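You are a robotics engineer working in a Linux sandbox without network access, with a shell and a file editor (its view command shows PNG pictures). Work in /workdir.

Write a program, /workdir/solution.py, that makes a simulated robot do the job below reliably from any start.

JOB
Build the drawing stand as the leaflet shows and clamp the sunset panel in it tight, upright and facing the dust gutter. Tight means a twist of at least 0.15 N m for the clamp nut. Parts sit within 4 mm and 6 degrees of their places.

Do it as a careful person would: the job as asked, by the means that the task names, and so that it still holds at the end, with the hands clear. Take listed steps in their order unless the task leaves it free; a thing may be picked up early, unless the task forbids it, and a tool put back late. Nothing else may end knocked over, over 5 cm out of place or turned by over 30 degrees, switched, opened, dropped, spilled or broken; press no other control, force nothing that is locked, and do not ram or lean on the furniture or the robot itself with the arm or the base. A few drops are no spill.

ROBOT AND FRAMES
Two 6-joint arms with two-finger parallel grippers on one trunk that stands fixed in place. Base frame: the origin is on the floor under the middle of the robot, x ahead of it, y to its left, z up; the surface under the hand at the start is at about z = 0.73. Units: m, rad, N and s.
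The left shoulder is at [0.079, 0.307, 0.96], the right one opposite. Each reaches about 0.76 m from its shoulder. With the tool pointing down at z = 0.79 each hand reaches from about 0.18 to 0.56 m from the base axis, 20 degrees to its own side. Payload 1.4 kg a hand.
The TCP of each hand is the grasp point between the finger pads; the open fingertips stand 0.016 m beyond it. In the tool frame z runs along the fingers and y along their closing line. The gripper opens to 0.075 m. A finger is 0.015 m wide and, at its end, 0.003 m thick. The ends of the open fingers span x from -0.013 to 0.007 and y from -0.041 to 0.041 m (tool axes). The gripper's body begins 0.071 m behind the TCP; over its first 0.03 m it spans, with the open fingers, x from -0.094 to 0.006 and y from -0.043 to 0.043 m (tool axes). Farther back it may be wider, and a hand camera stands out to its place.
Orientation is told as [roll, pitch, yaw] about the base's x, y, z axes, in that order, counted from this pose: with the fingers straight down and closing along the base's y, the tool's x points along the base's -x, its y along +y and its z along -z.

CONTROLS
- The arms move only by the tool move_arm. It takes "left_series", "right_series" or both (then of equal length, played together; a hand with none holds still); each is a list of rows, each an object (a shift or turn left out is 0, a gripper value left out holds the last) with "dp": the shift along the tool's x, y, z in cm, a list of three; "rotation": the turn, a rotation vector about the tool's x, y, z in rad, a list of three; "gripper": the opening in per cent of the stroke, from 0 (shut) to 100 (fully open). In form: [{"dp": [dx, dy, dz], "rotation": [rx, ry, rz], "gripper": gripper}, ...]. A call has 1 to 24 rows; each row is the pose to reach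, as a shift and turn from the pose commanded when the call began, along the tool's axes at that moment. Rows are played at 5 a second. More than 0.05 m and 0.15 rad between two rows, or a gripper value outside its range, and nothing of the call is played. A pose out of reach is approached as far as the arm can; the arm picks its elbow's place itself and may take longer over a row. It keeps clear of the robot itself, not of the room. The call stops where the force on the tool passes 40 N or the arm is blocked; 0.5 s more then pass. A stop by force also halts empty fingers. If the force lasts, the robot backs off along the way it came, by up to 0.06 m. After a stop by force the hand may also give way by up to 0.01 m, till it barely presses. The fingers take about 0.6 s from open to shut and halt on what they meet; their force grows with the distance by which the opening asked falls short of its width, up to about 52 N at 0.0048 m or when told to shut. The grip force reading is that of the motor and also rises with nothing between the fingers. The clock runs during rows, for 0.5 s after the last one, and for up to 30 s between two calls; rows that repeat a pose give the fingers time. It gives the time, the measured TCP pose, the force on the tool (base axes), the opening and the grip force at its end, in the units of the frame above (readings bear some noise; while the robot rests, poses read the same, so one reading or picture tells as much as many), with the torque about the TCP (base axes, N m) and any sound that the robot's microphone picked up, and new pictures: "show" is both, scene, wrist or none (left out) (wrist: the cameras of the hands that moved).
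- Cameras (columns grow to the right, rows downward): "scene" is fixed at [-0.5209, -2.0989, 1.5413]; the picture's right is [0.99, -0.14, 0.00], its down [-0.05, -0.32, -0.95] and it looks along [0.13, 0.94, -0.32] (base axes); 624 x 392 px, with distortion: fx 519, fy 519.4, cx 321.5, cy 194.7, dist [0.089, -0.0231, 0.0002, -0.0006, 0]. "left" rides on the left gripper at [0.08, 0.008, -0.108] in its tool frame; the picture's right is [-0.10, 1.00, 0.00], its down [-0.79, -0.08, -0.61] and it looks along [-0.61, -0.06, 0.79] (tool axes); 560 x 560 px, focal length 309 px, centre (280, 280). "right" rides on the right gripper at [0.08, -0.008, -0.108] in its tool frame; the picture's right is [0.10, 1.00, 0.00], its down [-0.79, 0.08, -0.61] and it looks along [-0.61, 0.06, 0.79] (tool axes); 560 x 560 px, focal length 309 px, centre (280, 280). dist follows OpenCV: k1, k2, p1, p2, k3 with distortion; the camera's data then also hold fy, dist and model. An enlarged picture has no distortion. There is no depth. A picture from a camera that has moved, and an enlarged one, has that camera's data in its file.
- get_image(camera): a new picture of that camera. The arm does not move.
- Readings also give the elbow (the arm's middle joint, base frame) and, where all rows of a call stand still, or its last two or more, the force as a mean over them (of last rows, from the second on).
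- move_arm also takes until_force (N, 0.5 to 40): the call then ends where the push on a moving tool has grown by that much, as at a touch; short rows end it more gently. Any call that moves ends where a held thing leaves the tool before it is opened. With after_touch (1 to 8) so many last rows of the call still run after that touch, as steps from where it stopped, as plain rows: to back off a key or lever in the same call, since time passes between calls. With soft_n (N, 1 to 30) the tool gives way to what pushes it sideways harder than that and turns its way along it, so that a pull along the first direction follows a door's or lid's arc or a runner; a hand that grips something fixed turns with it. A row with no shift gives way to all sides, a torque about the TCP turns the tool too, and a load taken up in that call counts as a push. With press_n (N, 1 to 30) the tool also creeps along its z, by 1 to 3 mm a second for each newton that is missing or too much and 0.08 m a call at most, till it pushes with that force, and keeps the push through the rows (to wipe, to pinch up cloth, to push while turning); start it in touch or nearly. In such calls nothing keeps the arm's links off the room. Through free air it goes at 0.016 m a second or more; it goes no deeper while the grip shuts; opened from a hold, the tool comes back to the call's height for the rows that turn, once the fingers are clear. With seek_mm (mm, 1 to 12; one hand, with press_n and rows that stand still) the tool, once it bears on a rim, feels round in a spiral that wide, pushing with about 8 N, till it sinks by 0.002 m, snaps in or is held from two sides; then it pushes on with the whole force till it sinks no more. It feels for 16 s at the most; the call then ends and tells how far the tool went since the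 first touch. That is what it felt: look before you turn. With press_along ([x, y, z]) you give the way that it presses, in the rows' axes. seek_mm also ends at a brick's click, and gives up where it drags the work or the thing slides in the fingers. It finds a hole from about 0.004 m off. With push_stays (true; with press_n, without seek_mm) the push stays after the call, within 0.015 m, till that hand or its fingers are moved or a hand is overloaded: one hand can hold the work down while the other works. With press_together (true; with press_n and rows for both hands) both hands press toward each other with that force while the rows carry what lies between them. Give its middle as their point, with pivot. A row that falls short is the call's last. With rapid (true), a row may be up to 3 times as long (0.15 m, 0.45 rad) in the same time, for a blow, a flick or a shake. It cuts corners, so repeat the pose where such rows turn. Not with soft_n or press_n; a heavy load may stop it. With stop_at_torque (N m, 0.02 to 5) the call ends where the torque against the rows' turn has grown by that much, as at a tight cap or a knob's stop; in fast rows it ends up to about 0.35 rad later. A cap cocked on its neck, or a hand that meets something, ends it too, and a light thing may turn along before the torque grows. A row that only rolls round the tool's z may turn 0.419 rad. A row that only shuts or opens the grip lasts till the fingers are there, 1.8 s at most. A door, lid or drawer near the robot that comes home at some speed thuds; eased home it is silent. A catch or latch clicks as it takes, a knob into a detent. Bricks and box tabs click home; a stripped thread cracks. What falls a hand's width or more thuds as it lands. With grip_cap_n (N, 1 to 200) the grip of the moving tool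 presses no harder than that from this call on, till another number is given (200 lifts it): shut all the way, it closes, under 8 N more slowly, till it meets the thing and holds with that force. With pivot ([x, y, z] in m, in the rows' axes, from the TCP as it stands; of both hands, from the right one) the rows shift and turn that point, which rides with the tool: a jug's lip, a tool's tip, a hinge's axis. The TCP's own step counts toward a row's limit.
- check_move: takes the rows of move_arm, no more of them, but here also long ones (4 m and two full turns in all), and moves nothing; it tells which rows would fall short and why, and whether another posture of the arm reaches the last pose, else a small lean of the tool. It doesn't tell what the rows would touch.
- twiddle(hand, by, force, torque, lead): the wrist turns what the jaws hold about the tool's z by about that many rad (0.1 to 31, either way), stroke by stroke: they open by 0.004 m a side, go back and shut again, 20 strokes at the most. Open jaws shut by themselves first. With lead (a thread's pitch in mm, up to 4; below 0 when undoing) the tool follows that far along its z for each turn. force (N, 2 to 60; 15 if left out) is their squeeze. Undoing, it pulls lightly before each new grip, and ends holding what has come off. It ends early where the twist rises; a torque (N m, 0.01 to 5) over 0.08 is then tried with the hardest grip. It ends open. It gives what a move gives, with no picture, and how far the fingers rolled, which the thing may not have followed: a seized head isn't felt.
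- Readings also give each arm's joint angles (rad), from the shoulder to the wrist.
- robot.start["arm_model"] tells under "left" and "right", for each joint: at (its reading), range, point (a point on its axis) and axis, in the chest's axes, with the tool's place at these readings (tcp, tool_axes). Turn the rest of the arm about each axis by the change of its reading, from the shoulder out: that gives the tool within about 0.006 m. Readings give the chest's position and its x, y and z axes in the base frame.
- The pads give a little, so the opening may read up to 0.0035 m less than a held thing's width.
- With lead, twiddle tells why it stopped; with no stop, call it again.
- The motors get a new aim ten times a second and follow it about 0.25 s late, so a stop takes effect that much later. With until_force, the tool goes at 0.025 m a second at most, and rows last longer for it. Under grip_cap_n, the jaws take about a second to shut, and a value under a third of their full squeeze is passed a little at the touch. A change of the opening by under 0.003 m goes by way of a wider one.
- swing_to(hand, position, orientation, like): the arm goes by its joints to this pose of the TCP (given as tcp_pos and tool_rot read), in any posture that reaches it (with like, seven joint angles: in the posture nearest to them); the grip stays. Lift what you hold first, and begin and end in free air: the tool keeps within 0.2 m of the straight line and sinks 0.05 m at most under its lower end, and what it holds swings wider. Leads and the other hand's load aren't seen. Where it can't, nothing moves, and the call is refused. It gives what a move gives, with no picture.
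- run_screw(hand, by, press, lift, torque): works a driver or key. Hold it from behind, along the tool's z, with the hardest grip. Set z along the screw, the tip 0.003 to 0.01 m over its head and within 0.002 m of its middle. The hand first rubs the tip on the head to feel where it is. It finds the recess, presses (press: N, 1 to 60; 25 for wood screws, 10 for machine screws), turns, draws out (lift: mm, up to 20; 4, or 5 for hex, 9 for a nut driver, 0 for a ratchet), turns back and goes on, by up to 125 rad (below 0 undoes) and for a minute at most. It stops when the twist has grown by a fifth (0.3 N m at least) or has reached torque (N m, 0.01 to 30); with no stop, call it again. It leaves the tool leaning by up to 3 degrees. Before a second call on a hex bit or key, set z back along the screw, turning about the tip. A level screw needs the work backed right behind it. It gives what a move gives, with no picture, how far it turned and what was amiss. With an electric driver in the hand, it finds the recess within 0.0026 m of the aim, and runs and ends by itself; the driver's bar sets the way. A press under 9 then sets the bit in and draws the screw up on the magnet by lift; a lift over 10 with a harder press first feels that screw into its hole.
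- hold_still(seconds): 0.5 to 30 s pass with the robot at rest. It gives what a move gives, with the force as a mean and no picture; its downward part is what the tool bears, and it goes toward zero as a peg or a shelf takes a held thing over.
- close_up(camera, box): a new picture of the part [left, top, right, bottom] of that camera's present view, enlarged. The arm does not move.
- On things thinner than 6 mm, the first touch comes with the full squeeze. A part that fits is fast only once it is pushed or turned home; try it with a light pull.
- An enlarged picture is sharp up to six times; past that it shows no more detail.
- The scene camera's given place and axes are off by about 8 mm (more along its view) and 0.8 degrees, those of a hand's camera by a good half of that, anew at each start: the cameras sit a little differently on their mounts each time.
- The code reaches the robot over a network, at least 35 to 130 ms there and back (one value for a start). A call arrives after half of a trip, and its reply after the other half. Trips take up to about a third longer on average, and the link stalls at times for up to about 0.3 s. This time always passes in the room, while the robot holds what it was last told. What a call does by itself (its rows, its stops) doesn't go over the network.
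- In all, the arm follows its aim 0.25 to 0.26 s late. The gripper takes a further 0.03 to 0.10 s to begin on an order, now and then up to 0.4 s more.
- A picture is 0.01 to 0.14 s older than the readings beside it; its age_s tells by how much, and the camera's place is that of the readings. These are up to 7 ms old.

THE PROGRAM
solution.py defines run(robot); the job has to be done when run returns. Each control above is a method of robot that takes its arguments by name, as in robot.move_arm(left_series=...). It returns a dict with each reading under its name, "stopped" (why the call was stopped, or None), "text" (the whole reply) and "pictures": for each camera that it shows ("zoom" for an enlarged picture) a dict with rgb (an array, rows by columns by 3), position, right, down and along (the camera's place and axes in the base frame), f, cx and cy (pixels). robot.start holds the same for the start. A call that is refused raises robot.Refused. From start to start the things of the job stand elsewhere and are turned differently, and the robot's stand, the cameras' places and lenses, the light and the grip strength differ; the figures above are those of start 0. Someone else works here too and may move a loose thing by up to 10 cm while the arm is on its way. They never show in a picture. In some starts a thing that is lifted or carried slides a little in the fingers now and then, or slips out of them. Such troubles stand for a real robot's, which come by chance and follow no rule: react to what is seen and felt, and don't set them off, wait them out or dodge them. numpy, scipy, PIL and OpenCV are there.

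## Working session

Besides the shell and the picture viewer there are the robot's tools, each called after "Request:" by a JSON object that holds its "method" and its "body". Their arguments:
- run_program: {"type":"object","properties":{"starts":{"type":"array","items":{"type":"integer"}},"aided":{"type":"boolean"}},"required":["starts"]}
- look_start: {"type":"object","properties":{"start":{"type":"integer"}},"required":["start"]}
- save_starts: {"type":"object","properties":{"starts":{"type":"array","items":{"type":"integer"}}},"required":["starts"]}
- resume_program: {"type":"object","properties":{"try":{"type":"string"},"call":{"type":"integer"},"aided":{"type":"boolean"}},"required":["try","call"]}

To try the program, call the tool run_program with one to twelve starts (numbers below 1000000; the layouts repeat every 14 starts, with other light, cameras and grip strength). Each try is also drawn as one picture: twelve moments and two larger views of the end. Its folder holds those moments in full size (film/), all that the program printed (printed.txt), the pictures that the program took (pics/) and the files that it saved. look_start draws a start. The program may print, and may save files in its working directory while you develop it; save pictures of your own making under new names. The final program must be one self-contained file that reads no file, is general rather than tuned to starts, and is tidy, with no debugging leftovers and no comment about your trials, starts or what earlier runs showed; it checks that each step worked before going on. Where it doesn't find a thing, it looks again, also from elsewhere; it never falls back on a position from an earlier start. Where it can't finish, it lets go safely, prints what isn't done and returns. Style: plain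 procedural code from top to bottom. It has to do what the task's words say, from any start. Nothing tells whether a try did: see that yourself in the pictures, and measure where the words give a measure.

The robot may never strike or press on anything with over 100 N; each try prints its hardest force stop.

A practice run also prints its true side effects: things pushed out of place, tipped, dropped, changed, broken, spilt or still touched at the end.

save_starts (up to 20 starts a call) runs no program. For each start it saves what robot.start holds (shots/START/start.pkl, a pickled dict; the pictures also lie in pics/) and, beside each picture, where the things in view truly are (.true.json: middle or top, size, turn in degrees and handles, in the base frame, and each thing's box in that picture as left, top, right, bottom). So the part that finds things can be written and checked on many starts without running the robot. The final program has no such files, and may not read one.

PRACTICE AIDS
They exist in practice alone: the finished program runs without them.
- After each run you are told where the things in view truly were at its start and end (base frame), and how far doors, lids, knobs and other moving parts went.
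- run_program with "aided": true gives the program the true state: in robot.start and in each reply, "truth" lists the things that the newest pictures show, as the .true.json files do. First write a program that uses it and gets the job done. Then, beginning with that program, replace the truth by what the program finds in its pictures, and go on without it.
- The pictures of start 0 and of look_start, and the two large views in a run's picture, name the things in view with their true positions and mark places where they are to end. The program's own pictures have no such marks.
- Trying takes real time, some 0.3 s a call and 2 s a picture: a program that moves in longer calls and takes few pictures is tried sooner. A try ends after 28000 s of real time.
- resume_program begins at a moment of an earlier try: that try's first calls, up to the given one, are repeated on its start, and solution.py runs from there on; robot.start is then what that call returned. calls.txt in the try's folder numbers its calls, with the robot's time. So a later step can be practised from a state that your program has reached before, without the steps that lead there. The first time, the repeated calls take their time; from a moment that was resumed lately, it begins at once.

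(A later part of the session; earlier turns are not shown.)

```bash
cd /workdir; cat dev/ed.py; cat src/p5_motion.py
```

```text
def sub(path,*pairs):
    path='/workdir/'+(path if '/' in path else __import__('glob').glob('src/'+path+'*',root_dir='/workdir')[0]);s=open(path).read()
    for a,b in zip(pairs[::2],pairs[1::2]):
        assert s.count(a)==1,(s.count(a),a);s=s.replace(a,b)
    open(path,'w').write(s)
def fn(path,name,new):
    import re
    path='/workdir/'+(path if '/' in path else __import__('glob').glob('src/'+path+'*',root_dir='/workdir')[0]);s=open(path).read()
    m=re.search(r'^def %s\(.*?(?=\n\n\n|\Z)'%name,s,re.S|re.M);assert m,name
    open(path,'w').write(s[:m.start()]+new.strip('\n')+s[m.end()+(0 if new.strip() else 3):])
# ---------------------------------------------------------------- keeping clear

PLATFORM = np.array([[[-0.2, 0.185], [-0.42, 0.42], [0.83, 0.89]]])
TABLE = np.array([[[-1, 2], [-2, 2], [0, TABLE_Z]]])
# In the drawing board's frame: the leaflet that stands on it, and the other kit with its leaflet beside it.
NEIGHBOURS = np.array([[-340, 100, 278 + 24 * k, 480, 0, 80 + 66 * k] for k in range(4)]
                      + [[-1200, -425, 20, 400, 0, 55], [-1200, -590, 0, 400, 0, 170], [-1200, -430, 260, 480, 0, 280]]
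                      ).reshape(-1, 3, 2) * MM
# Balls (x, y, z, radius) that cover the links, by link.
ARM_BALLS = {1: np.array([[0, 0, z, 45] for z in (70, 140, 210, 264)]) * MM,
             2: np.array([[x, 0, min(x, 60), 40] for x in (50, 100, 150, 200, 245)]) * MM,
             3: np.array([[37, 0, 30, 36], [74, 0, 0, 36], [74, 0, 60, 40]]) * MM,
             6: np.array([[-44, 0, z, 33] for z in (-100, -130, -160, -185)]
                         + [[x, y, -76, 17] for x in (-79, -56, -32, -9) for y in (-30, -10, 10, 30)]
                         + [[x, 0, -119, 15] for x in (0, 30, 60)] + [[87, y, -119, 19] for y in (-8, 8)]) * MM}
FINGER_BALLS = np.array([[x, thick / 2, min(z, 14.5), thick / 2] for z, back, thick in zip(FINGER_Z, FINGER_BACK, FINGER_THICK)
                         for x in np.linspace(back + thick / 2, 7 - thick / 2, 3)]) * MM
ARMS_GAP = 0.015


def finger_balls(width):
    finger = FINGER_BALLS + [0, width / 2, 0, 0]
    return np.r_[finger, finger * [1, -1, 1, 1]]


def thing_balls(thing, radius=0.0):
    """Points all through a thing, as balls."""
    axes = [np.linspace(low, high, int((high - low) / 0.03) + 2) for low, high in thing.shape.bounds]
    return np.array(list(itertools.product(*axes, [radius])))


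def moved_balls(T, balls):
    middles = apply(T, balls[:, :3])
    return np.concatenate([middles, np.broadcast_to(balls[:, 3:], middles.shape[:-1] + (1,))], -1)


def arm_balls(hand, angles, width, load=None, slide=0.0):
    frames = chain(hand.root, angles)
    parts = [moved_balls(frames[link], balls) for link, balls in ARM_BALLS.items()]
    parts.append(moved_balls(frames[6], finger_balls(width)))
    if load:
        parts.append(moved_balls(frames[6] @ load.pose, thing_balls(load, slide)))
    return np.concatenate(parts, -2)


def box_distance(points, boxes):
    """How far each point is from the nearest box; below zero inside it."""
    columns = np.ascontiguousarray(points.reshape(-1, points.shape[-1]).T)
    beyond = abs(columns - boxes.mean(2, keepdims=True)) - np.diff(boxes) / 2
    return (np.sqrt((beyond.clip(0) ** 2).sum(1)) + beyond.max(1).clip(max=0)).min(0).reshape(points.shape[:-1])


def gap_to(balls, solids):
    """The least distance of each set of balls from solids (poses with boxes); beyond 5 cm it is only a bound."""
    least = np.ones(balls.shape[:-2])
    for T, boxes in solids:
        points = np.tensordot(balls[..., :3] - T[:3, 3], T[:3, :3], 1)
        gap = box_distance(points, np.c_[boxes[:, :, 0].min(0), boxes[:, :, 1].max(0)][None]) - balls[..., 3]
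        near = gap < 0.05
        if len(boxes) > 1 and near.any():
            gap[near] = box_distance(points[near], boxes) - balls[..., 3][near]
        least = np.minimum(least, gap.min(-1))
    return least


def gap_between(balls, others):
    a, b = balls[..., :3], np.swapaxes(others[..., :3], -1, -2)
    squares = (a * a).sum(-1, keepdims=True) + (b * b).sum(-2, keepdims=True) - 2 * a @ b
    return ((np.sqrt(abs(squares)) - others[..., None, :, 3]).min(-1) - balls[..., 3]).min(-1)


def held_by(w, hand):
    return next((thing for thing in known(w) if thing.carrier is hand), None)


def solids(w, without=()):
    """All that stands still, but for the things with these names."""
    found = [(np.eye(4), PLATFORM), (np.eye(4), TABLE)]
    found += [(place_of(t), t.shape.boxes) for t in known(w) if not is_hand(t.carrier) and t.name not in without]
    if w.things["board"].pose is not None:
        found.append((place_of(w.things["board"]), NEIGHBOURS))
    return found


def clearance(w, hand, joints, slide=0.0):
    """How far the arm keeps from everything at each row of joint readings, even if what it holds slides by so much."""
    other = other_hand(w, hand)
    balls = arm_balls(hand, true_angles(hand, joints), hand.width, held_by(w, hand), slide)
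    others = arm_balls(other, true_angles(other, other.joints), other.width, held_by(w, other))
    return np.minimum(gap_to(balls, solids(w)), gap_between(balls, others) - ARMS_GAP)


JOINT_LEVER = np.array([0.45, 0.45, 0.4, 0.25, 0.2, 0.13])


def apart(postures, others):
    """About how far the arm moves from each of some postures to each of the others."""
    return norm((postures[..., None, :] - others) * JOINT_LEVER, axis=-1)


def in_view(a, b, is_free):
    """Whether the joints can turn evenly from one posture to another."""
    way = np.linspace(a, b, int(norm((a - b) * JOINT_LEVER) / 0.012) + 4)
    return is_free(way[2::5]).all() and is_free(way).all()


def shortest_route(nodes, tolls, is_free):
    """The cheapest free route from the first of these postures to the second, or None."""
    cost, passed = apart(nodes, nodes) + 0.05 + tolls[:, None] + tolls, set()
    for _ in range(120):
        before = dijkstra(cost, indices=1, return_predecessors=True)[1]
        if before[0] < 0:
            break
        route = [0]
        while route[-1] != 1:
            route.append(before[route[-1]])
        for i, j in zip(route, route[1:]):
            if (i, j) not in passed and not in_view(nodes[i], nodes[j], is_free):
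                cost[[i, j]] *= 1.02
                cost[:, [i, j]] *= 1.02
                cost[i, j] = cost[j, i] = 0
                break
            passed.add((i, j))
        else:
            return nodes[route]
    return None


def grown_route(w, hand, nodes, is_free):
    """The same through narrow places: a tree of free steps grows from each end until the two see each other."""
    trees = [[nodes[:1]], [nodes[1:2]]]
    for tree, other in itertools.islice(itertools.cycle((trees, trees[::-1])), 60):
        tips, targets = (np.array([branch[-1] for branch in branches]) for branches in (tree, other))
        steps = w.random.normal([0, 0, 0.03, 0, 0, 0], np.repeat([0.05, 0.15], 3), (16, 6)) * (w.random.random((16, 6)) < 0.5)
        nearby, room = joints_for(hand, displaced(true_chain(hand, w.random.choice(tips, 16))[6], steps))
        aims = np.r_[nearby[room > 0], w.random.choice(nodes, 5), w.random.choice(targets, 2)]
        nearest, distance = apart(aims, tips).argmin(1), apart(aims, tips).min(1, keepdims=True)
        ways = tips[nearest] + np.linspace(0, (aims - tips[nearest]) * 0.12 / distance.clip(0.12), 11)
        for k, count in enumerate(is_free(ways[1:]).cumprod(0).sum(0)):
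            if count > 2:
                tree.append(np.r_[tree[nearest[k]], [ways[count, k]]])
                rest = other[apart(ways[count, k], targets).argmin()][::-1]
                if in_view(ways[count, k], rest[0], is_free):
                    return np.r_[tree[-1], rest][::1 if tree is trees[0] else -1]
    return None


def straightened(route, is_free):
    """A route without the postures that it can do without."""
    kept = [0]
    while kept[-1] < len(route) - 1:
        later = range(len(route) - 1, kept[-1] + 1, -1)
        kept.append(next((k for k in later if in_view(route[kept[-1]], route[k], is_free)), kept[-1] + 1))
    return route[kept]


def free_route(w, hand, goal, gap):
    """Postures, from the present one to the goal, between which the joints can turn evenly without a touch; or None.

    The arm keeps the given gap near both ends, or what little it has there, and a wide one on the way.
    """
    ends, slide = np.array([hand.joints, goal]), max(gap - 0.007, 0)
    end_gaps = clearance(w, hand, ends, slide) - 0.002

    def is_free(postures):
        from_ends = apart(postures, ends)
        needed = np.minimum(end_gaps + 0.05 * from_ends, gap + 0.1 * (from_ends - 0.15).clip(0))
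        return clearance(w, hand, postures, slide) > needed.min(-1).clip(max=0.015)

    tools = true_chain(hand, ends)[6]
    raised = [shift(z=up) @ T @ shift(z=-back) for T in tools for up in (0, 0.04, 0.09, 0.15, 0.21) for back in (0, 0.06, 0.12)]
    direct = true_chain(hand, np.linspace(*ends, 200))[6]
    aside = displaced(direct, w.random.normal([0, 0, 0.08, 0, 0, 0], np.repeat([0.08, 0.2], 3), (200, 6)))
    spare, room = joints_for(hand, np.r_[raised, aside])
    spare = spare[room > 0.02]
    nodes = np.r_[ends, spare[is_free(spare)]]
    too_high = (true_chain(hand, nodes)[6][:, 2, 3] - tools[:, 2, 3].max()).clip(0) * bool(held_by(w, hand))
    route = shortest_route(nodes, 1.5 * too_high, is_free)
    if route is None:
        route = grown_route(w, hand, nodes, is_free)
    return None if route is None else straightened(route, is_free)


# ---------------------------------------------------------------- moving

STROKE = 0.075
STIFFNESS = np.array([300, 300, 250, 14, 14, 11])
SHAKE = np.outer([1, -0.85, 0.7, -0.55, 0.4, -0.2, 0], [3, 5, -6, 14, -14, 12]) * 1e-3


def take_reading(w, reading):
    w.reading = reading
    for hand in w.hands:
        note_joints(w, hand, solve_chain(hand.shoulder, read_pose(reading, hand.name))[0])
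        hand.width = reading[hand.name + "_grip_width"]


def check_holds(w):
    """Shut a grip that has gone slack again, and see whether the fingers still hold their thing."""
    for hand in w.hands:
        thing = held_by(w, hand)
        if thing and w.reading[hand.name + "_gripper_force"] < 20:
            take_reading(w, w.robot.move_arm(**{hand.name + "_series": [{"gripper": 0}] * 4}))
        if thing and hand.width < 0.0015:
            fall = corners(thing)[:, 2].min() - TABLE_Z
            assume(w, thing, None, shift(z=-fall) @ place_of(thing), NUDGED)
            thing.trust = -FULL_TRUST
            raise Failed(f"the {thing.name} slipped out of the fingers")


def aimed_joints(hand):
    return solve_chain(hand.shoulder, hand.aim)[0]


def aimed_pose(hand):
    """Where the tool would truly be if nothing held it back."""
    return true_chain(hand, aimed_joints(hand))[6]


def play(w, moves, opening=None, **options):
    """Play rows of joint readings, given as (hand, rows) pairs of equal length. Tells why it stopped, or None."""
    for first in range(0, len(moves[0][1]), 24):
        series, aims = {}, {}
        for hand, rows in moves:
            aims[hand.name] = chain(hand.shoulder, np.array(rows[first:first + 24]))[6]
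            grip = {} if opening is None else {"gripper": float(np.clip(100 * opening / STROKE, 0, 100))}
            series[hand.name + "_series"] = [{"dp": (100 * x[:3]).tolist(), "rotation": x[3:].tolist(), **grip}
                                             for x in untwist(inv(hand.aim) @ aims[hand.name])]
        take_reading(w, w.robot.move_arm(**series, **options))
        for hand, _ in moves:
            hand.aim = read_pose(w.reading, hand.name) if w.reading["stopped"] else aims[hand.name][-1]
        if w.reading["stopped"]:
            break
    check_holds(w)
    return w.reading["stopped"]


def evenly(hand, postures, pace):
    """Rows through these postures, starting at the present aim, with the tool moving `pace` metres a row at most."""
    rows = [aimed_joints(hand)]
    for goal in postures:
        fine = chain(hand.shoulder, np.linspace(rows[-1], goal, 9))[6]
        steps = untwist(inv(fine[:-1]) @ fine[1:])
        longest = 8 * max(norm(steps[:, :3], axis=1).max(), norm(steps[:, 3:], axis=1).max() / 3)
        rows += list(np.linspace(rows[-1], goal, int(longest / pace) + 2)[1:])
    return rows[1:]


def go_through(w, hand, postures, pace, exactly=False, opening=None):
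    """Move through free air. To end exactly, a dying shake frees the joints from their friction."""
    rows = evenly(hand, postures, pace)
    stopped = play(w, [(hand, rows + list(rows[-1] + SHAKE if exactly else []))], opening)
    off = untwist(inv(hand.aim) @ read_pose(w.reading, hand.name))
    if exactly or norm(off[:3]) > 0.004 or norm(off[3:]) > 0.025:
        hand.aim = hand.aim @ twist(off * (0.6 if norm(off[:3]) < 0.002 else 1))
    if stopped or norm(off[:3]) > 0.02 or norm(off[3:]) > 0.1:
        raise Failed(f"the {hand.name} arm did not get there ({stopped or 'it fell short'})")


def travel(w, hand, joints, opening=None):
    """Go to a posture by a way that touches nothing."""
    if norm((joints - hand.joints) * JOINT_LEVER) > 0.003:
        for gap in (0.015, 0.01, 0.005, 0.003):
            route = free_route(w, hand, joints, gap)
            if route is not None:
                break
        else:
            raise Failed(f"the {hand.name} arm has no free way")
        go_through(w, hand, np.repeat(route[1:], 2, 0)[:-1], (gap + 0.005) * (1.5 if held_by(w, hand) else 2.15))
    if opening is not None and abs(opening - hand.width) > 0.002:
        set_grip(w, hand, opening)


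def postures_for(hand, poses):
    joints, room = joints_for(hand, np.array(poses))
    if room.min() < -0.02:
        raise Failed(f"a pose is out of the {hand.name} arm's reach")
    return joints


def straight(A, B):
    step = untwist(inv(A) @ B)
    return between(A, B, int(max(norm(step[:3]) / 0.02, norm(step[3:]) / 0.1)) + 1)


def glide(w, hand, T, pace=0.02, exactly=False, opening=None):
    """Take the tool straight to the pose T."""
    go_through(w, hand, postures_for(hand, straight(tool_pose(hand), T)), pace, exactly, opening)


def settle(w, hand, T, points, tolerance):
    """Correct the tool by its readings until these points (tool frame) are where they would be with it at T."""
    for _ in range(10):
        miss = (apply(tool_pose(hand), points) - apply(T, points)) * [1, 1, 0.6]
        if norm(miss, axis=1).max() < tolerance:
            break
        glide(w, hand, T, 0.008, True)
        tolerance *= 1.08


def press_through(w, hand, rows, **options):
    """Play rows whether or not something holds the tool back. A tremor keeps the joints free."""
    tremor = 0.6 * SHAKE[0] * (-1) ** np.arange(len(rows))[:, None]
    tremor[-1] = 0
    return play(w, [(hand, rows + tremor)], **options)


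def bearing(hand, poses, point, push):
    """Rows that hold the tool at these poses while a point of it (tool frame) pushes down on something this hard."""
    rows = postures_for(hand, poses)
    frames = true_chain(hand, rows)
    at = frames[6][:, :3, :3] @ point + frames[6][:, :3, 3]
    torques = [push * np.cross(at - F[:, :3, 3], F[:, :3, axis])[:, 2] for F, axis in zip(frames, JOINT_AXES)]
    return rows + np.transpose(torques) / STIFFNESS


def relax(w, hand):
    """Stop pressing: aim the tool at where it is."""
    play(w, [(hand, list(hand.joints + 0.6 * SHAKE))])


def set_grip(w, hand, opening, **options):
    play(w, [(hand, [aimed_joints(hand)])], opening, **options)


def park(w, hand):
    travel(w, hand, np.array([0.35 * hand.side, -0.35, 0.2, 1.25, 0, 0]), None if held_by(w, hand) else STROKE)
```

```bash
cd /workdir; cat dev/harness.py; sed -n 1,60p src/p1_frames.py; grep -n "^def " src/p1_frames.py src/p3_filter.py src/p4_edges.py
```

```text
# ======== DEV HARNESS
import pickle,time,os,traceback,sys
from PIL import Image
cv2.setNumThreads(1)
np.set_printoptions(precision=1,suppress=True,linewidth=200)
DEV=SimpleNamespace(n=0,log=None,truth={},t0=time.time(),w=None,cap=3000)
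def say(*a):
    if DEV.log is None: DEV.log=open('dev.txt','w')
    print('%d'%DEV.n,*a,file=DEV.log,flush=True)
class Proxy:
    def __init__(s,robot): s.r=robot;s.start=robot.start;s.Refused=robot.Refused
    def __getattr__(s,name):
        def call(**k):
            DEV.n+=1
            if time.time()-DEV.t0>DEV.cap: raise TimeoutError('dev cap')
            r=getattr(s.r,name)(**k)
            for t in r.get('truth') or []: DEV.truth[t['name']]=t
            if name in('move_arm','twiddle','hold_still'):
                hs=[h for h in('left','right') if h+'_series' in k or k.get('hand')==h]
                extra=[l for l in r['text'].split('\n') if not l.startswith(('left_','right_','chest','time_s','left joints','right joints'))]
                say(' mv',*['%s%d p%s F%s M%s w%.1f g%.0f'%(h[0],len(k.get(h+'_series',[])),np.array(r[h+'_tcp_pos'])*1e3,np.array(r[h+'_force']),r[h+'_moment'],r[h+'_grip_width']*1e3,r[h+'_gripper_force']) for h in hs],{a:b for a,b in k.items() if 'series' not in a} or '',r['stopped'] or '',' | '.join(extra)[:300])
            return r
        return call
def overlay(w,view,z=2):
    im=cv2.resize(view.picture['rgb'],None,fx=z,fy=z,interpolation=cv2.INTER_CUBIC)
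    for t in known(w):
        T=as_seen(w,view.hand,t)[0];P,A=visible_edges(view,t.shape,T,sight_blockers(w,view.hand,t))
        for a in project(view,apply(T,P)): cv2.circle(im,tuple((((a+.5)*z-.5)*16).astype(int)),16,(0,0,255) if t.carrier is None else (0,255,0),-1,cv2.LINE_AA,4)
    return im
def dump(w):
    return pickle.dumps({k:v for k,v in vars(w).items() if k not in('robot','reading')})
_follow=follow_things
def follow_things(w,view,*a,**k):
    before=dump(w)
    fits=_follow(w,view,*a,**k)
    say('LOOK',view.hand.name[0],'f%.0f'%view.f,*['%s%s %d,%d/%.0f/%d'%('' if f.good else '!',n.replace(' ',''),100*f.share,100*f.support,f.surprise,f.count) for n,f in fits.items()])
    os.makedirs('ov',exist_ok=True)
    pickle.dump((before,dump(w),view.hand.name,{**{k:v for k,v in view.picture.items() if k!='rgb'},'sum':view.picture['rgb'][::40,::40].sum()}),open('ov/%03d.pkl'%DEV.n,'wb'))
    return fits
def checkpoint(w,tag):
    pickle.dump((dump(w),w.robot.start,DEV.n),open('ck_%s.pkl'%tag.replace(' ',''),'wb'));say('CHECKPOINT',tag,'real %.0fs'%(time.time()-DEV.t0))
def restore(robot,path):
    d,start,DEV.n=pickle.load(open(path,'rb'));w=SimpleNamespace(**pickle.loads(d));w.reading=robot.start;w.robot=Proxy(robot);w.robot.start=start
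    for t in w.things.values(): t.shape=SHAPES[t.name]
    return w
def off(w,t): return untwist(inv(place_of(parent_of(w,t))@seat_of(w,t))@place_of(t))*1e3
def start_no(): return int(__import__('re').search(r'start(\d+)',os.getcwd()).group(1))
_print=print
def print(*a,**k):
    if 'file' not in k:
        say('PRINT',*a)
        if sys.exc_info()[0]: say('   at',' > '.join(f.name for f in traceback.extract_tb(sys.exc_info()[2])))
    _print(*a,**k)
_next=next_move
def next_move(w):
    checkpoint(w,'%d'%DEV.n);say('STEP',[p.name for p in loose_parts(w)][:1],*['%s %.1f'%(t.name,t.trust) for t in w.things.values() if t.trust<.3]);return _next(w)
_find=find
def find(w,t,v,least):
    r=_find(w,t,v,least);say('FIND',t.name,'least %.2f'%least,r and '%.2f'%r,is_known(t) and (place_of(t)[:3,3]*1e3,round(math.degrees(heading(place_of(t))))));return r
_take=take
def take(w,t,m):
    g=GRIPS[t.kind];say('TAKE',t.name,m.hand.name,untwist(g.tools[m.grip]@DOWN)*1e3,'skew %.2f'%norm(untwist(inv(place_of(t)@g.tools[m.grip])@m.tool)[3:]),'cost %.1f'%m.cost,m.final or m.goal[:3,3]*1e3)
    _take(w,t,m);say('in hand',untwist(t.pose@g.tools[m.grip])*1e3)
_carry=carry_base
def carry_base(w,c):
    say('CARRY',c.way[0,:3,3]*1e3,c.way[-1,:3,3]*1e3,'cost %.1f'%c.cost);_carry(w,c);say('carried',untwist(inv(c.way[-1])@w.things['base'].pose)*1e3)
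_route=free_route
def free_route(w,hand,goal,gap):
    t0=time.time();r=_route(w,hand,goal,gap)
    if r is None or len(r)>3 or held_by(w,hand): say(' route',gap,r is not None and (true_chain(hand,r)[6][:,2,3]*1e3).astype(int),'%.1fs'%(time.time()-t0))
    return r
def truth(*names):
    b=DEV.truth.get('stand base')
    for n in names:
        t=DEV.truth.get(n)
        if t and b: say('TRUTH',n,(turn(Z,-math.radians(b['yaw']))[:3,:3]@(np.array(t['centre'])-b['centre']))*1e3,'yaw',t['yaw']-b['yaw'],'tilt',t['tilt'],t['foot_top_z'],'base',b['centre'],b['yaw'])
def resume_from(robot,path):
    global new_world
    w=restore(robot,path);new_world=lambda r:w
    return w
real_run=run
def run(robot):
    try: experiment(robot)
    except Exception: say(traceback.format_exc());_print(traceback.format_exc()[-600:])
    say('END real %.0fs cpu %.0f'%(time.time()-DEV.t0,time.process_time()))
"""Build the drawing stand and clamp the sunset panel in it.

The hand cameras find the parts by their outlines and follow them by their edges. One Kalman filter holds the
places of all parts and the errors of both arms, so each picture also calibrates the arm that took it.
Poses are 4 x 4 matrices, small motions are twists (shift, then rotation vector), lengths are metres.
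"""
import itertools
import math
from types import SimpleNamespace

import cv2
import numpy as np
from scipy.sparse.csgraph import dijkstra
from scipy.spatial.transform import Rotation

PI = math.pi
MM = 1e-3
TABLE_Z = 0.73
BOARD_Z = 0.739
X, Y, Z = 0, 1, 2
inv = np.linalg.inv
norm = np.linalg.norm


class Failed(Exception):
    """A step did not work out."""


# ---------------------------------------------------------------- frames

def frame(position=(0, 0, 0), rotation=np.eye(3)):
    position = np.asarray(position, float)
    T = np.zeros(np.broadcast_shapes(position.shape[:-1], rotation.shape[:-2]) + (4, 4))
    T[..., :3, :3], T[..., :3, 3], T[..., 3, 3] = rotation, position, 1
    return T


def shift(x=0.0, y=0.0, z=0.0):
    return frame(np.stack(np.broadcast_arrays(x, y, z), -1))


def turn(axis, angle):
    T = np.tile(np.eye(4), np.shape(angle) + (1, 1))
    i, j = (axis + 1) % 3, (axis + 2) % 3
    T[..., i, i] = T[..., j, j] = np.cos(angle)
    T[..., j, i] = np.sin(angle)
    T[..., i, j] = -T[..., j, i]
    return T


def twist(x):
    x = np.array(x, float)
    return frame(x[..., :3], Rotation.from_rotvec(x[..., 3:]).as_matrix())


def untwist(T):
    return np.concatenate([T[..., :3, 3], Rotation.from_matrix(T[..., :3, :3]).as_rotvec()], -1)


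def adjoint(T):
src/p1_frames.py:31:def frame(position=(0, 0, 0), rotation=np.eye(3)):
src/p1_frames.py:38:def shift(x=0.0, y=0.0, z=0.0):
src/p1_frames.py:42:def turn(axis, angle):
src/p1_frames.py:51:def twist(x):
src/p1_frames.py:56:def untwist(T):
src/p1_frames.py:60:def adjoint(T):
src/p1_frames.py:66:def apply(T, points):
src/p1_frames.py:70:def heading(T):
src/p1_frames.py:74:def wrap(angle):
src/p1_frames.py:78:def displaced(T, x):
src/p1_frames.py:83:def between(A, B, count):
src/p1_frames.py:102:def chain(root, angles):
src/p1_frames.py:110:def solve_chain(root, T):
src/p1_frames.py:127:def joint_effects(frames):
src/p1_frames.py:138:def zero_effects(frames):
src/p1_frames.py:145:def sag(frames):
src/p1_frames.py:156:def true_angles(hand, joints):
src/p1_frames.py:161:def true_chain(hand, joints=None):
src/p1_frames.py:166:def tool_pose(hand):
src/p1_frames.py:170:def camera_pose(hand):
src/p1_frames.py:174:def reach(hand, T):
src/p1_frames.py:183:def joints_for(hand, T):
src/p3_filter.py:15:def read_pose(reading, name):
src/p3_filter.py:19:def picture_pose(picture):
src/p3_filter.py:24:def new_world(robot):
src/p3_filter.py:41:def known(w):
src/p3_filter.py:45:def is_known(item):
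src/p3_filter.py:49:def other_hand(w, hand):
src/p3_filter.py:53:def is_hand(carrier):
src/p3_filter.py:57:def place_of(item):
src/p3_filter.py:64:def sensitivity(w, item):
src/p3_filter.py:78:def as_seen(w, hand, item):
src/p3_filter.py:86:def learn(w, fit):
src/p3_filter.py:100:def add_doubt(w, thing, doubt, about=None):
src/p3_filter.py:109:def assume(w, thing, carrier, T, doubt, about=None):
src/p3_filter.py:116:def note_joints(w, hand, joints):
src/p3_filter.py:127:def recall(w, postures):
src/p3_filter.py:133:def snapshot(w):
src/p3_filter.py:137:def roll_back(w, state):
src/p4_edges.py:10:def new_view(w, hand, picture):
src/p4_edges.py:29:def tints(rgb):
src/p4_edges.py:34:def sector_of(normals):
src/p4_edges.py:38:def project(view, points):
src/p4_edges.py:42:def pixel_of(view, uv):
src/p4_edges.py:48:def hidden_by(points, T, boxes, margin):
src/p4_edges.py:58:def sight_blockers(w, hand, item):
src/p4_edges.py:66:def in_sight(view, points, blockers):
src/p4_edges.py:74:def visible_edges(view, form, T, blockers):
src/p4_edges.py:85:def edge_normals(view, T, points, along):
src/p4_edges.py:91:def find_edges(view, uv, normals, radius):
src/p4_edges.py:110:def edge_jacobian(view, T, points, normals):
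src/p4_edges.py:117:def edge_weights(J, along):
src/p4_edges.py:123:def refine_pose(view, form, expected, spread, change, blockers):
src/p4_edges.py:150:def likely_changes(w, view, points, along, expected, spread):
src/p4_edges.py:175:def fit_shape(w, view, form, item, blockers):
src/p4_edges.py:191:def fit_thing(w, view, thing):
src/p4_edges.py:195:def follow_fingers(w, view):
```

```bash
cd /workdir; grep -n "grips_tried\|\.seat\b\|last_holder" src/* dev/*.py | grep -v "JOINTS\[" ; sed -n 20,40p src/p3_filter.py; sed -n 98,142p src/p3_filter.py; ls dev tmp | head -120 | tr '\n' ' '
```

```text
src/p3_filter.py:35:                                       pose=None, carrier=None, trust=0.0, grips_tried=[], seat=None, sits=False)
src/p6z_find.py:176:    if thing.grips_tried:
src/p6z_find.py:179:    mark_open_ground(w, view, BOARD_Z + 0.025 * bool(thing.grips_tried))
src/p6z_find.py:201:    if thing.grips_tried:
src/p7_grasp.py:77:    for tried in (grips.tools[grip] for name, grip in thing.grips_tried if name == hand.name):
src/p7_grasp.py:213:    thing.grips_tried.append((hand.name, move.grip))
src/p7_grasp.py:236:def last_holder(w, thing):
src/p7_grasp.py:237:    return next(hand for hand in w.hands if hand.name == thing.grips_tried[-1][0])
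src/p7_grasp.py:247:    set_grip(w, hand, GRIPS[thing.kind].widths[thing.grips_tried[-1][1]] + max(LET_GO.get(thing.kind, 0.012), 0.0012))
src/p7_grasp.py:267:        if np.isfinite(cost_to_put(w, hand, thing, place, [thing.grips_tried[-1][1]], 0.04)[0]):
src/p9_fit.py:236:    hand = last_holder(w, thing)
src/p9_fit.py:257:        move = plan_move(w, thing, parent @ fit.seat, fit.hover)
src/p9_fit.py:258:        thing.seat = inv(parent) @ move.goal
src/p9_fit.py:263:    fit_part(w, thing, thing.seat)
dev/common.py:38:    for t in w.things.values(): t.grips_tried=[];t.seat=None
dev/e4.py:14:    for k in range(5 if g.kind=='gutter' and len(g.grips_tried)<3 and not hasattr(DEV,'done') else 0):
dev/e4.py:17:        hand,G=last_holder(w,g),GRIPS['gutter'].tools[g.grips_tried[-1][1]]
dev/e4.py:18:        glide(w,hand,place_of(w.things['base'])@g.seat@G,0.008,True);set_grip(w,hand,0)
dev/e4.py:21:        fit_part(w,g,g.seat@twist(b))
dev/t_plan3.py:12:        m=plan_move(w,t,place_of(parent_of(w,t))@fit.seat,fit.hover)
dev/t_tmp.py:6:    print('%.2f %.2f %.2f|'%(f.share,f.support,f.merit),m.ravel(),untwist(inv(place_of(w.things['ledge']))@place_of(g))[3:]*1e3,untwist(g.pose@GRIPS['panel'].tools[g.grips_tried[-1][1]])*1e3);ims.append(overlay(w,v))
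dev/t_way.py:19:        p=[p for p in places[np.argsort(costs)[:60]] if np.isfinite(cost_to_put(w, hand, t, p, [t.grips_tried[-1][1]], 0.04)[0])][0]
dev/y.py:8:sub('dev/common.py',"    for t in known(w):\n        if t.carrier is None: t.pose=frame","    for t in w.things.values(): t.grips_tried=[];t.seat=None\n    for t in known(w):\n        if t.carrier is None: t.pose=frame")
    axes = np.c_[picture["right"], picture["down"], picture["along"]]
    return frame(picture["position"], Rotation.from_matrix(axes).as_matrix())


def new_world(robot):
    start, hands, things = robot.start, [], {}
    for name, side in (("left", 1), ("right", -1)):
        shoulder, tool = shift(0.06, 0.3 * side, 0.96), read_pose(start, name)
        mount = inv(tool) @ picture_pose(start["pictures"][name])
        hands.append(SimpleNamespace(
            name=name, side=side, at=24 * len(hands), shoulder=shoulder, root=shoulder @ ROOT_OFFSET,
            zero=np.zeros(6), play=np.zeros(6), given_mount=mount, mount=mount, aim=tool, sees_fingers=False,
            joints=solve_chain(shoulder, tool)[0], width=start[name + "_grip_width"]))
    for name, form in SHAPES.items():
        things[name] = SimpleNamespace(name=name, kind=name.split()[0], shape=form, at=48 + 6 * len(things),
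                                       pose=None, carrier=None, trust=0.0, grips_tried=[], seat=None, sits=False)
    doubt = np.r_[np.tile(np.r_[ROOT_DOUBT, ZERO_DOUBT, PLAY_DOUBT, MOUNT_DOUBT], 2), np.ones(6 * len(things))]
    return SimpleNamespace(robot=robot, reading=start, hands=hands, things=things, cov=np.diag(doubt ** 2),
                           random=np.random.default_rng(0), nut_twist=0.0)




def add_doubt(w, thing, doubt, about=None):
    """The thing may have moved by about this much, in the frame `about` (else the room's axes at its middle)."""
    T = place_of(thing)
    if about is None:
        about = frame(apply(T, thing.shape.bounds.mean(1)[None])[0])
    A = adjoint(inv(T) @ about) * doubt
    w.cov[thing.at:thing.at + 6, thing.at:thing.at + 6] += A @ A.T


def assume(w, thing, carrier, T, doubt, about=None):
    """Start afresh with a thing: it is at T in the room and moves with the carrier."""
    thing.carrier, thing.pose, thing.trust = carrier, inv(place_of(carrier)) @ T, FULL_TRUST
    w.cov[thing.at:thing.at + 6] = w.cov[:, thing.at:thing.at + 6] = 0
    add_doubt(w, thing, doubt, about)


def note_joints(w, hand, joints):
    """Take in an arm's joint readings; a joint that has moved settles anew within its play."""
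    moved = abs(joints - hand.joints).sum()
    keep = np.exp(-moved / 1.5 - PLAY_RENEWAL * min(moved / 0.02, 1))
    play = slice(hand.at + 12, hand.at + 18)
    w.cov[play] *= keep[:, None]
    w.cov[:, play] *= keep
    w.cov[play, play] += np.diag((1 - keep ** 2) * PLAY_DOUBT ** 2)
    hand.joints, hand.play = joints, hand.play * keep


def recall(w, postures):
    """Set the arms, in thought only, to these joint readings."""
    for hand, joints in zip(w.hands, postures):
        note_joints(w, hand, joints)


def snapshot(w):
    return w.cov.copy(), [(item, dict(vars(item))) for item in (*w.hands, *w.things.values())]


def roll_back(w, state):
    w.cov = state[0].copy()
    for item, values in state[1]:
        vars(item).update(values)


dev: c1.py c2.py c3.py c4.py c5.py c6.py cal2.py common.py crop.py e1.py e2.py e3.py e4.py e5.py ed.py harness.py kin.py lg.py lib0.py lim.py maps.py models0.py mont.py ov.py pm.py seats.py st.py t1.py t_abs.py t_carry.py t_col.py t_col2.py t_find.py t_gamma.py t_gut.py t_off.py t_pan2.py t_panel.py t_plan.py t_plan3.py t_rel.py t_res.py t_see.py t_seq.py t_sv.py t_sv2.py t_tmp.py t_track.py t_w.py t_way.py vis0.py x.py y.py  tmp: a.png a.txt abs.pkl b.png cal.pkl cal0.pkl cal4.pkl cal9.pkl cams.pkl g0.png g1.png g10.png g11.png g12.png g13.png g2.png g3.png g4.png g5.png g6.png g7.png g8.png g9.png o1 res.pkl src_043 src_0600 src_1120 top.txt w0.pkl w1.pkl w10.pkl w11.pkl w12.pkl w13.pkl w2.pkl w3.pkl w4.pkl w5.pkl w6.pkl w7.pkl w8.pkl w9.pkl 
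```

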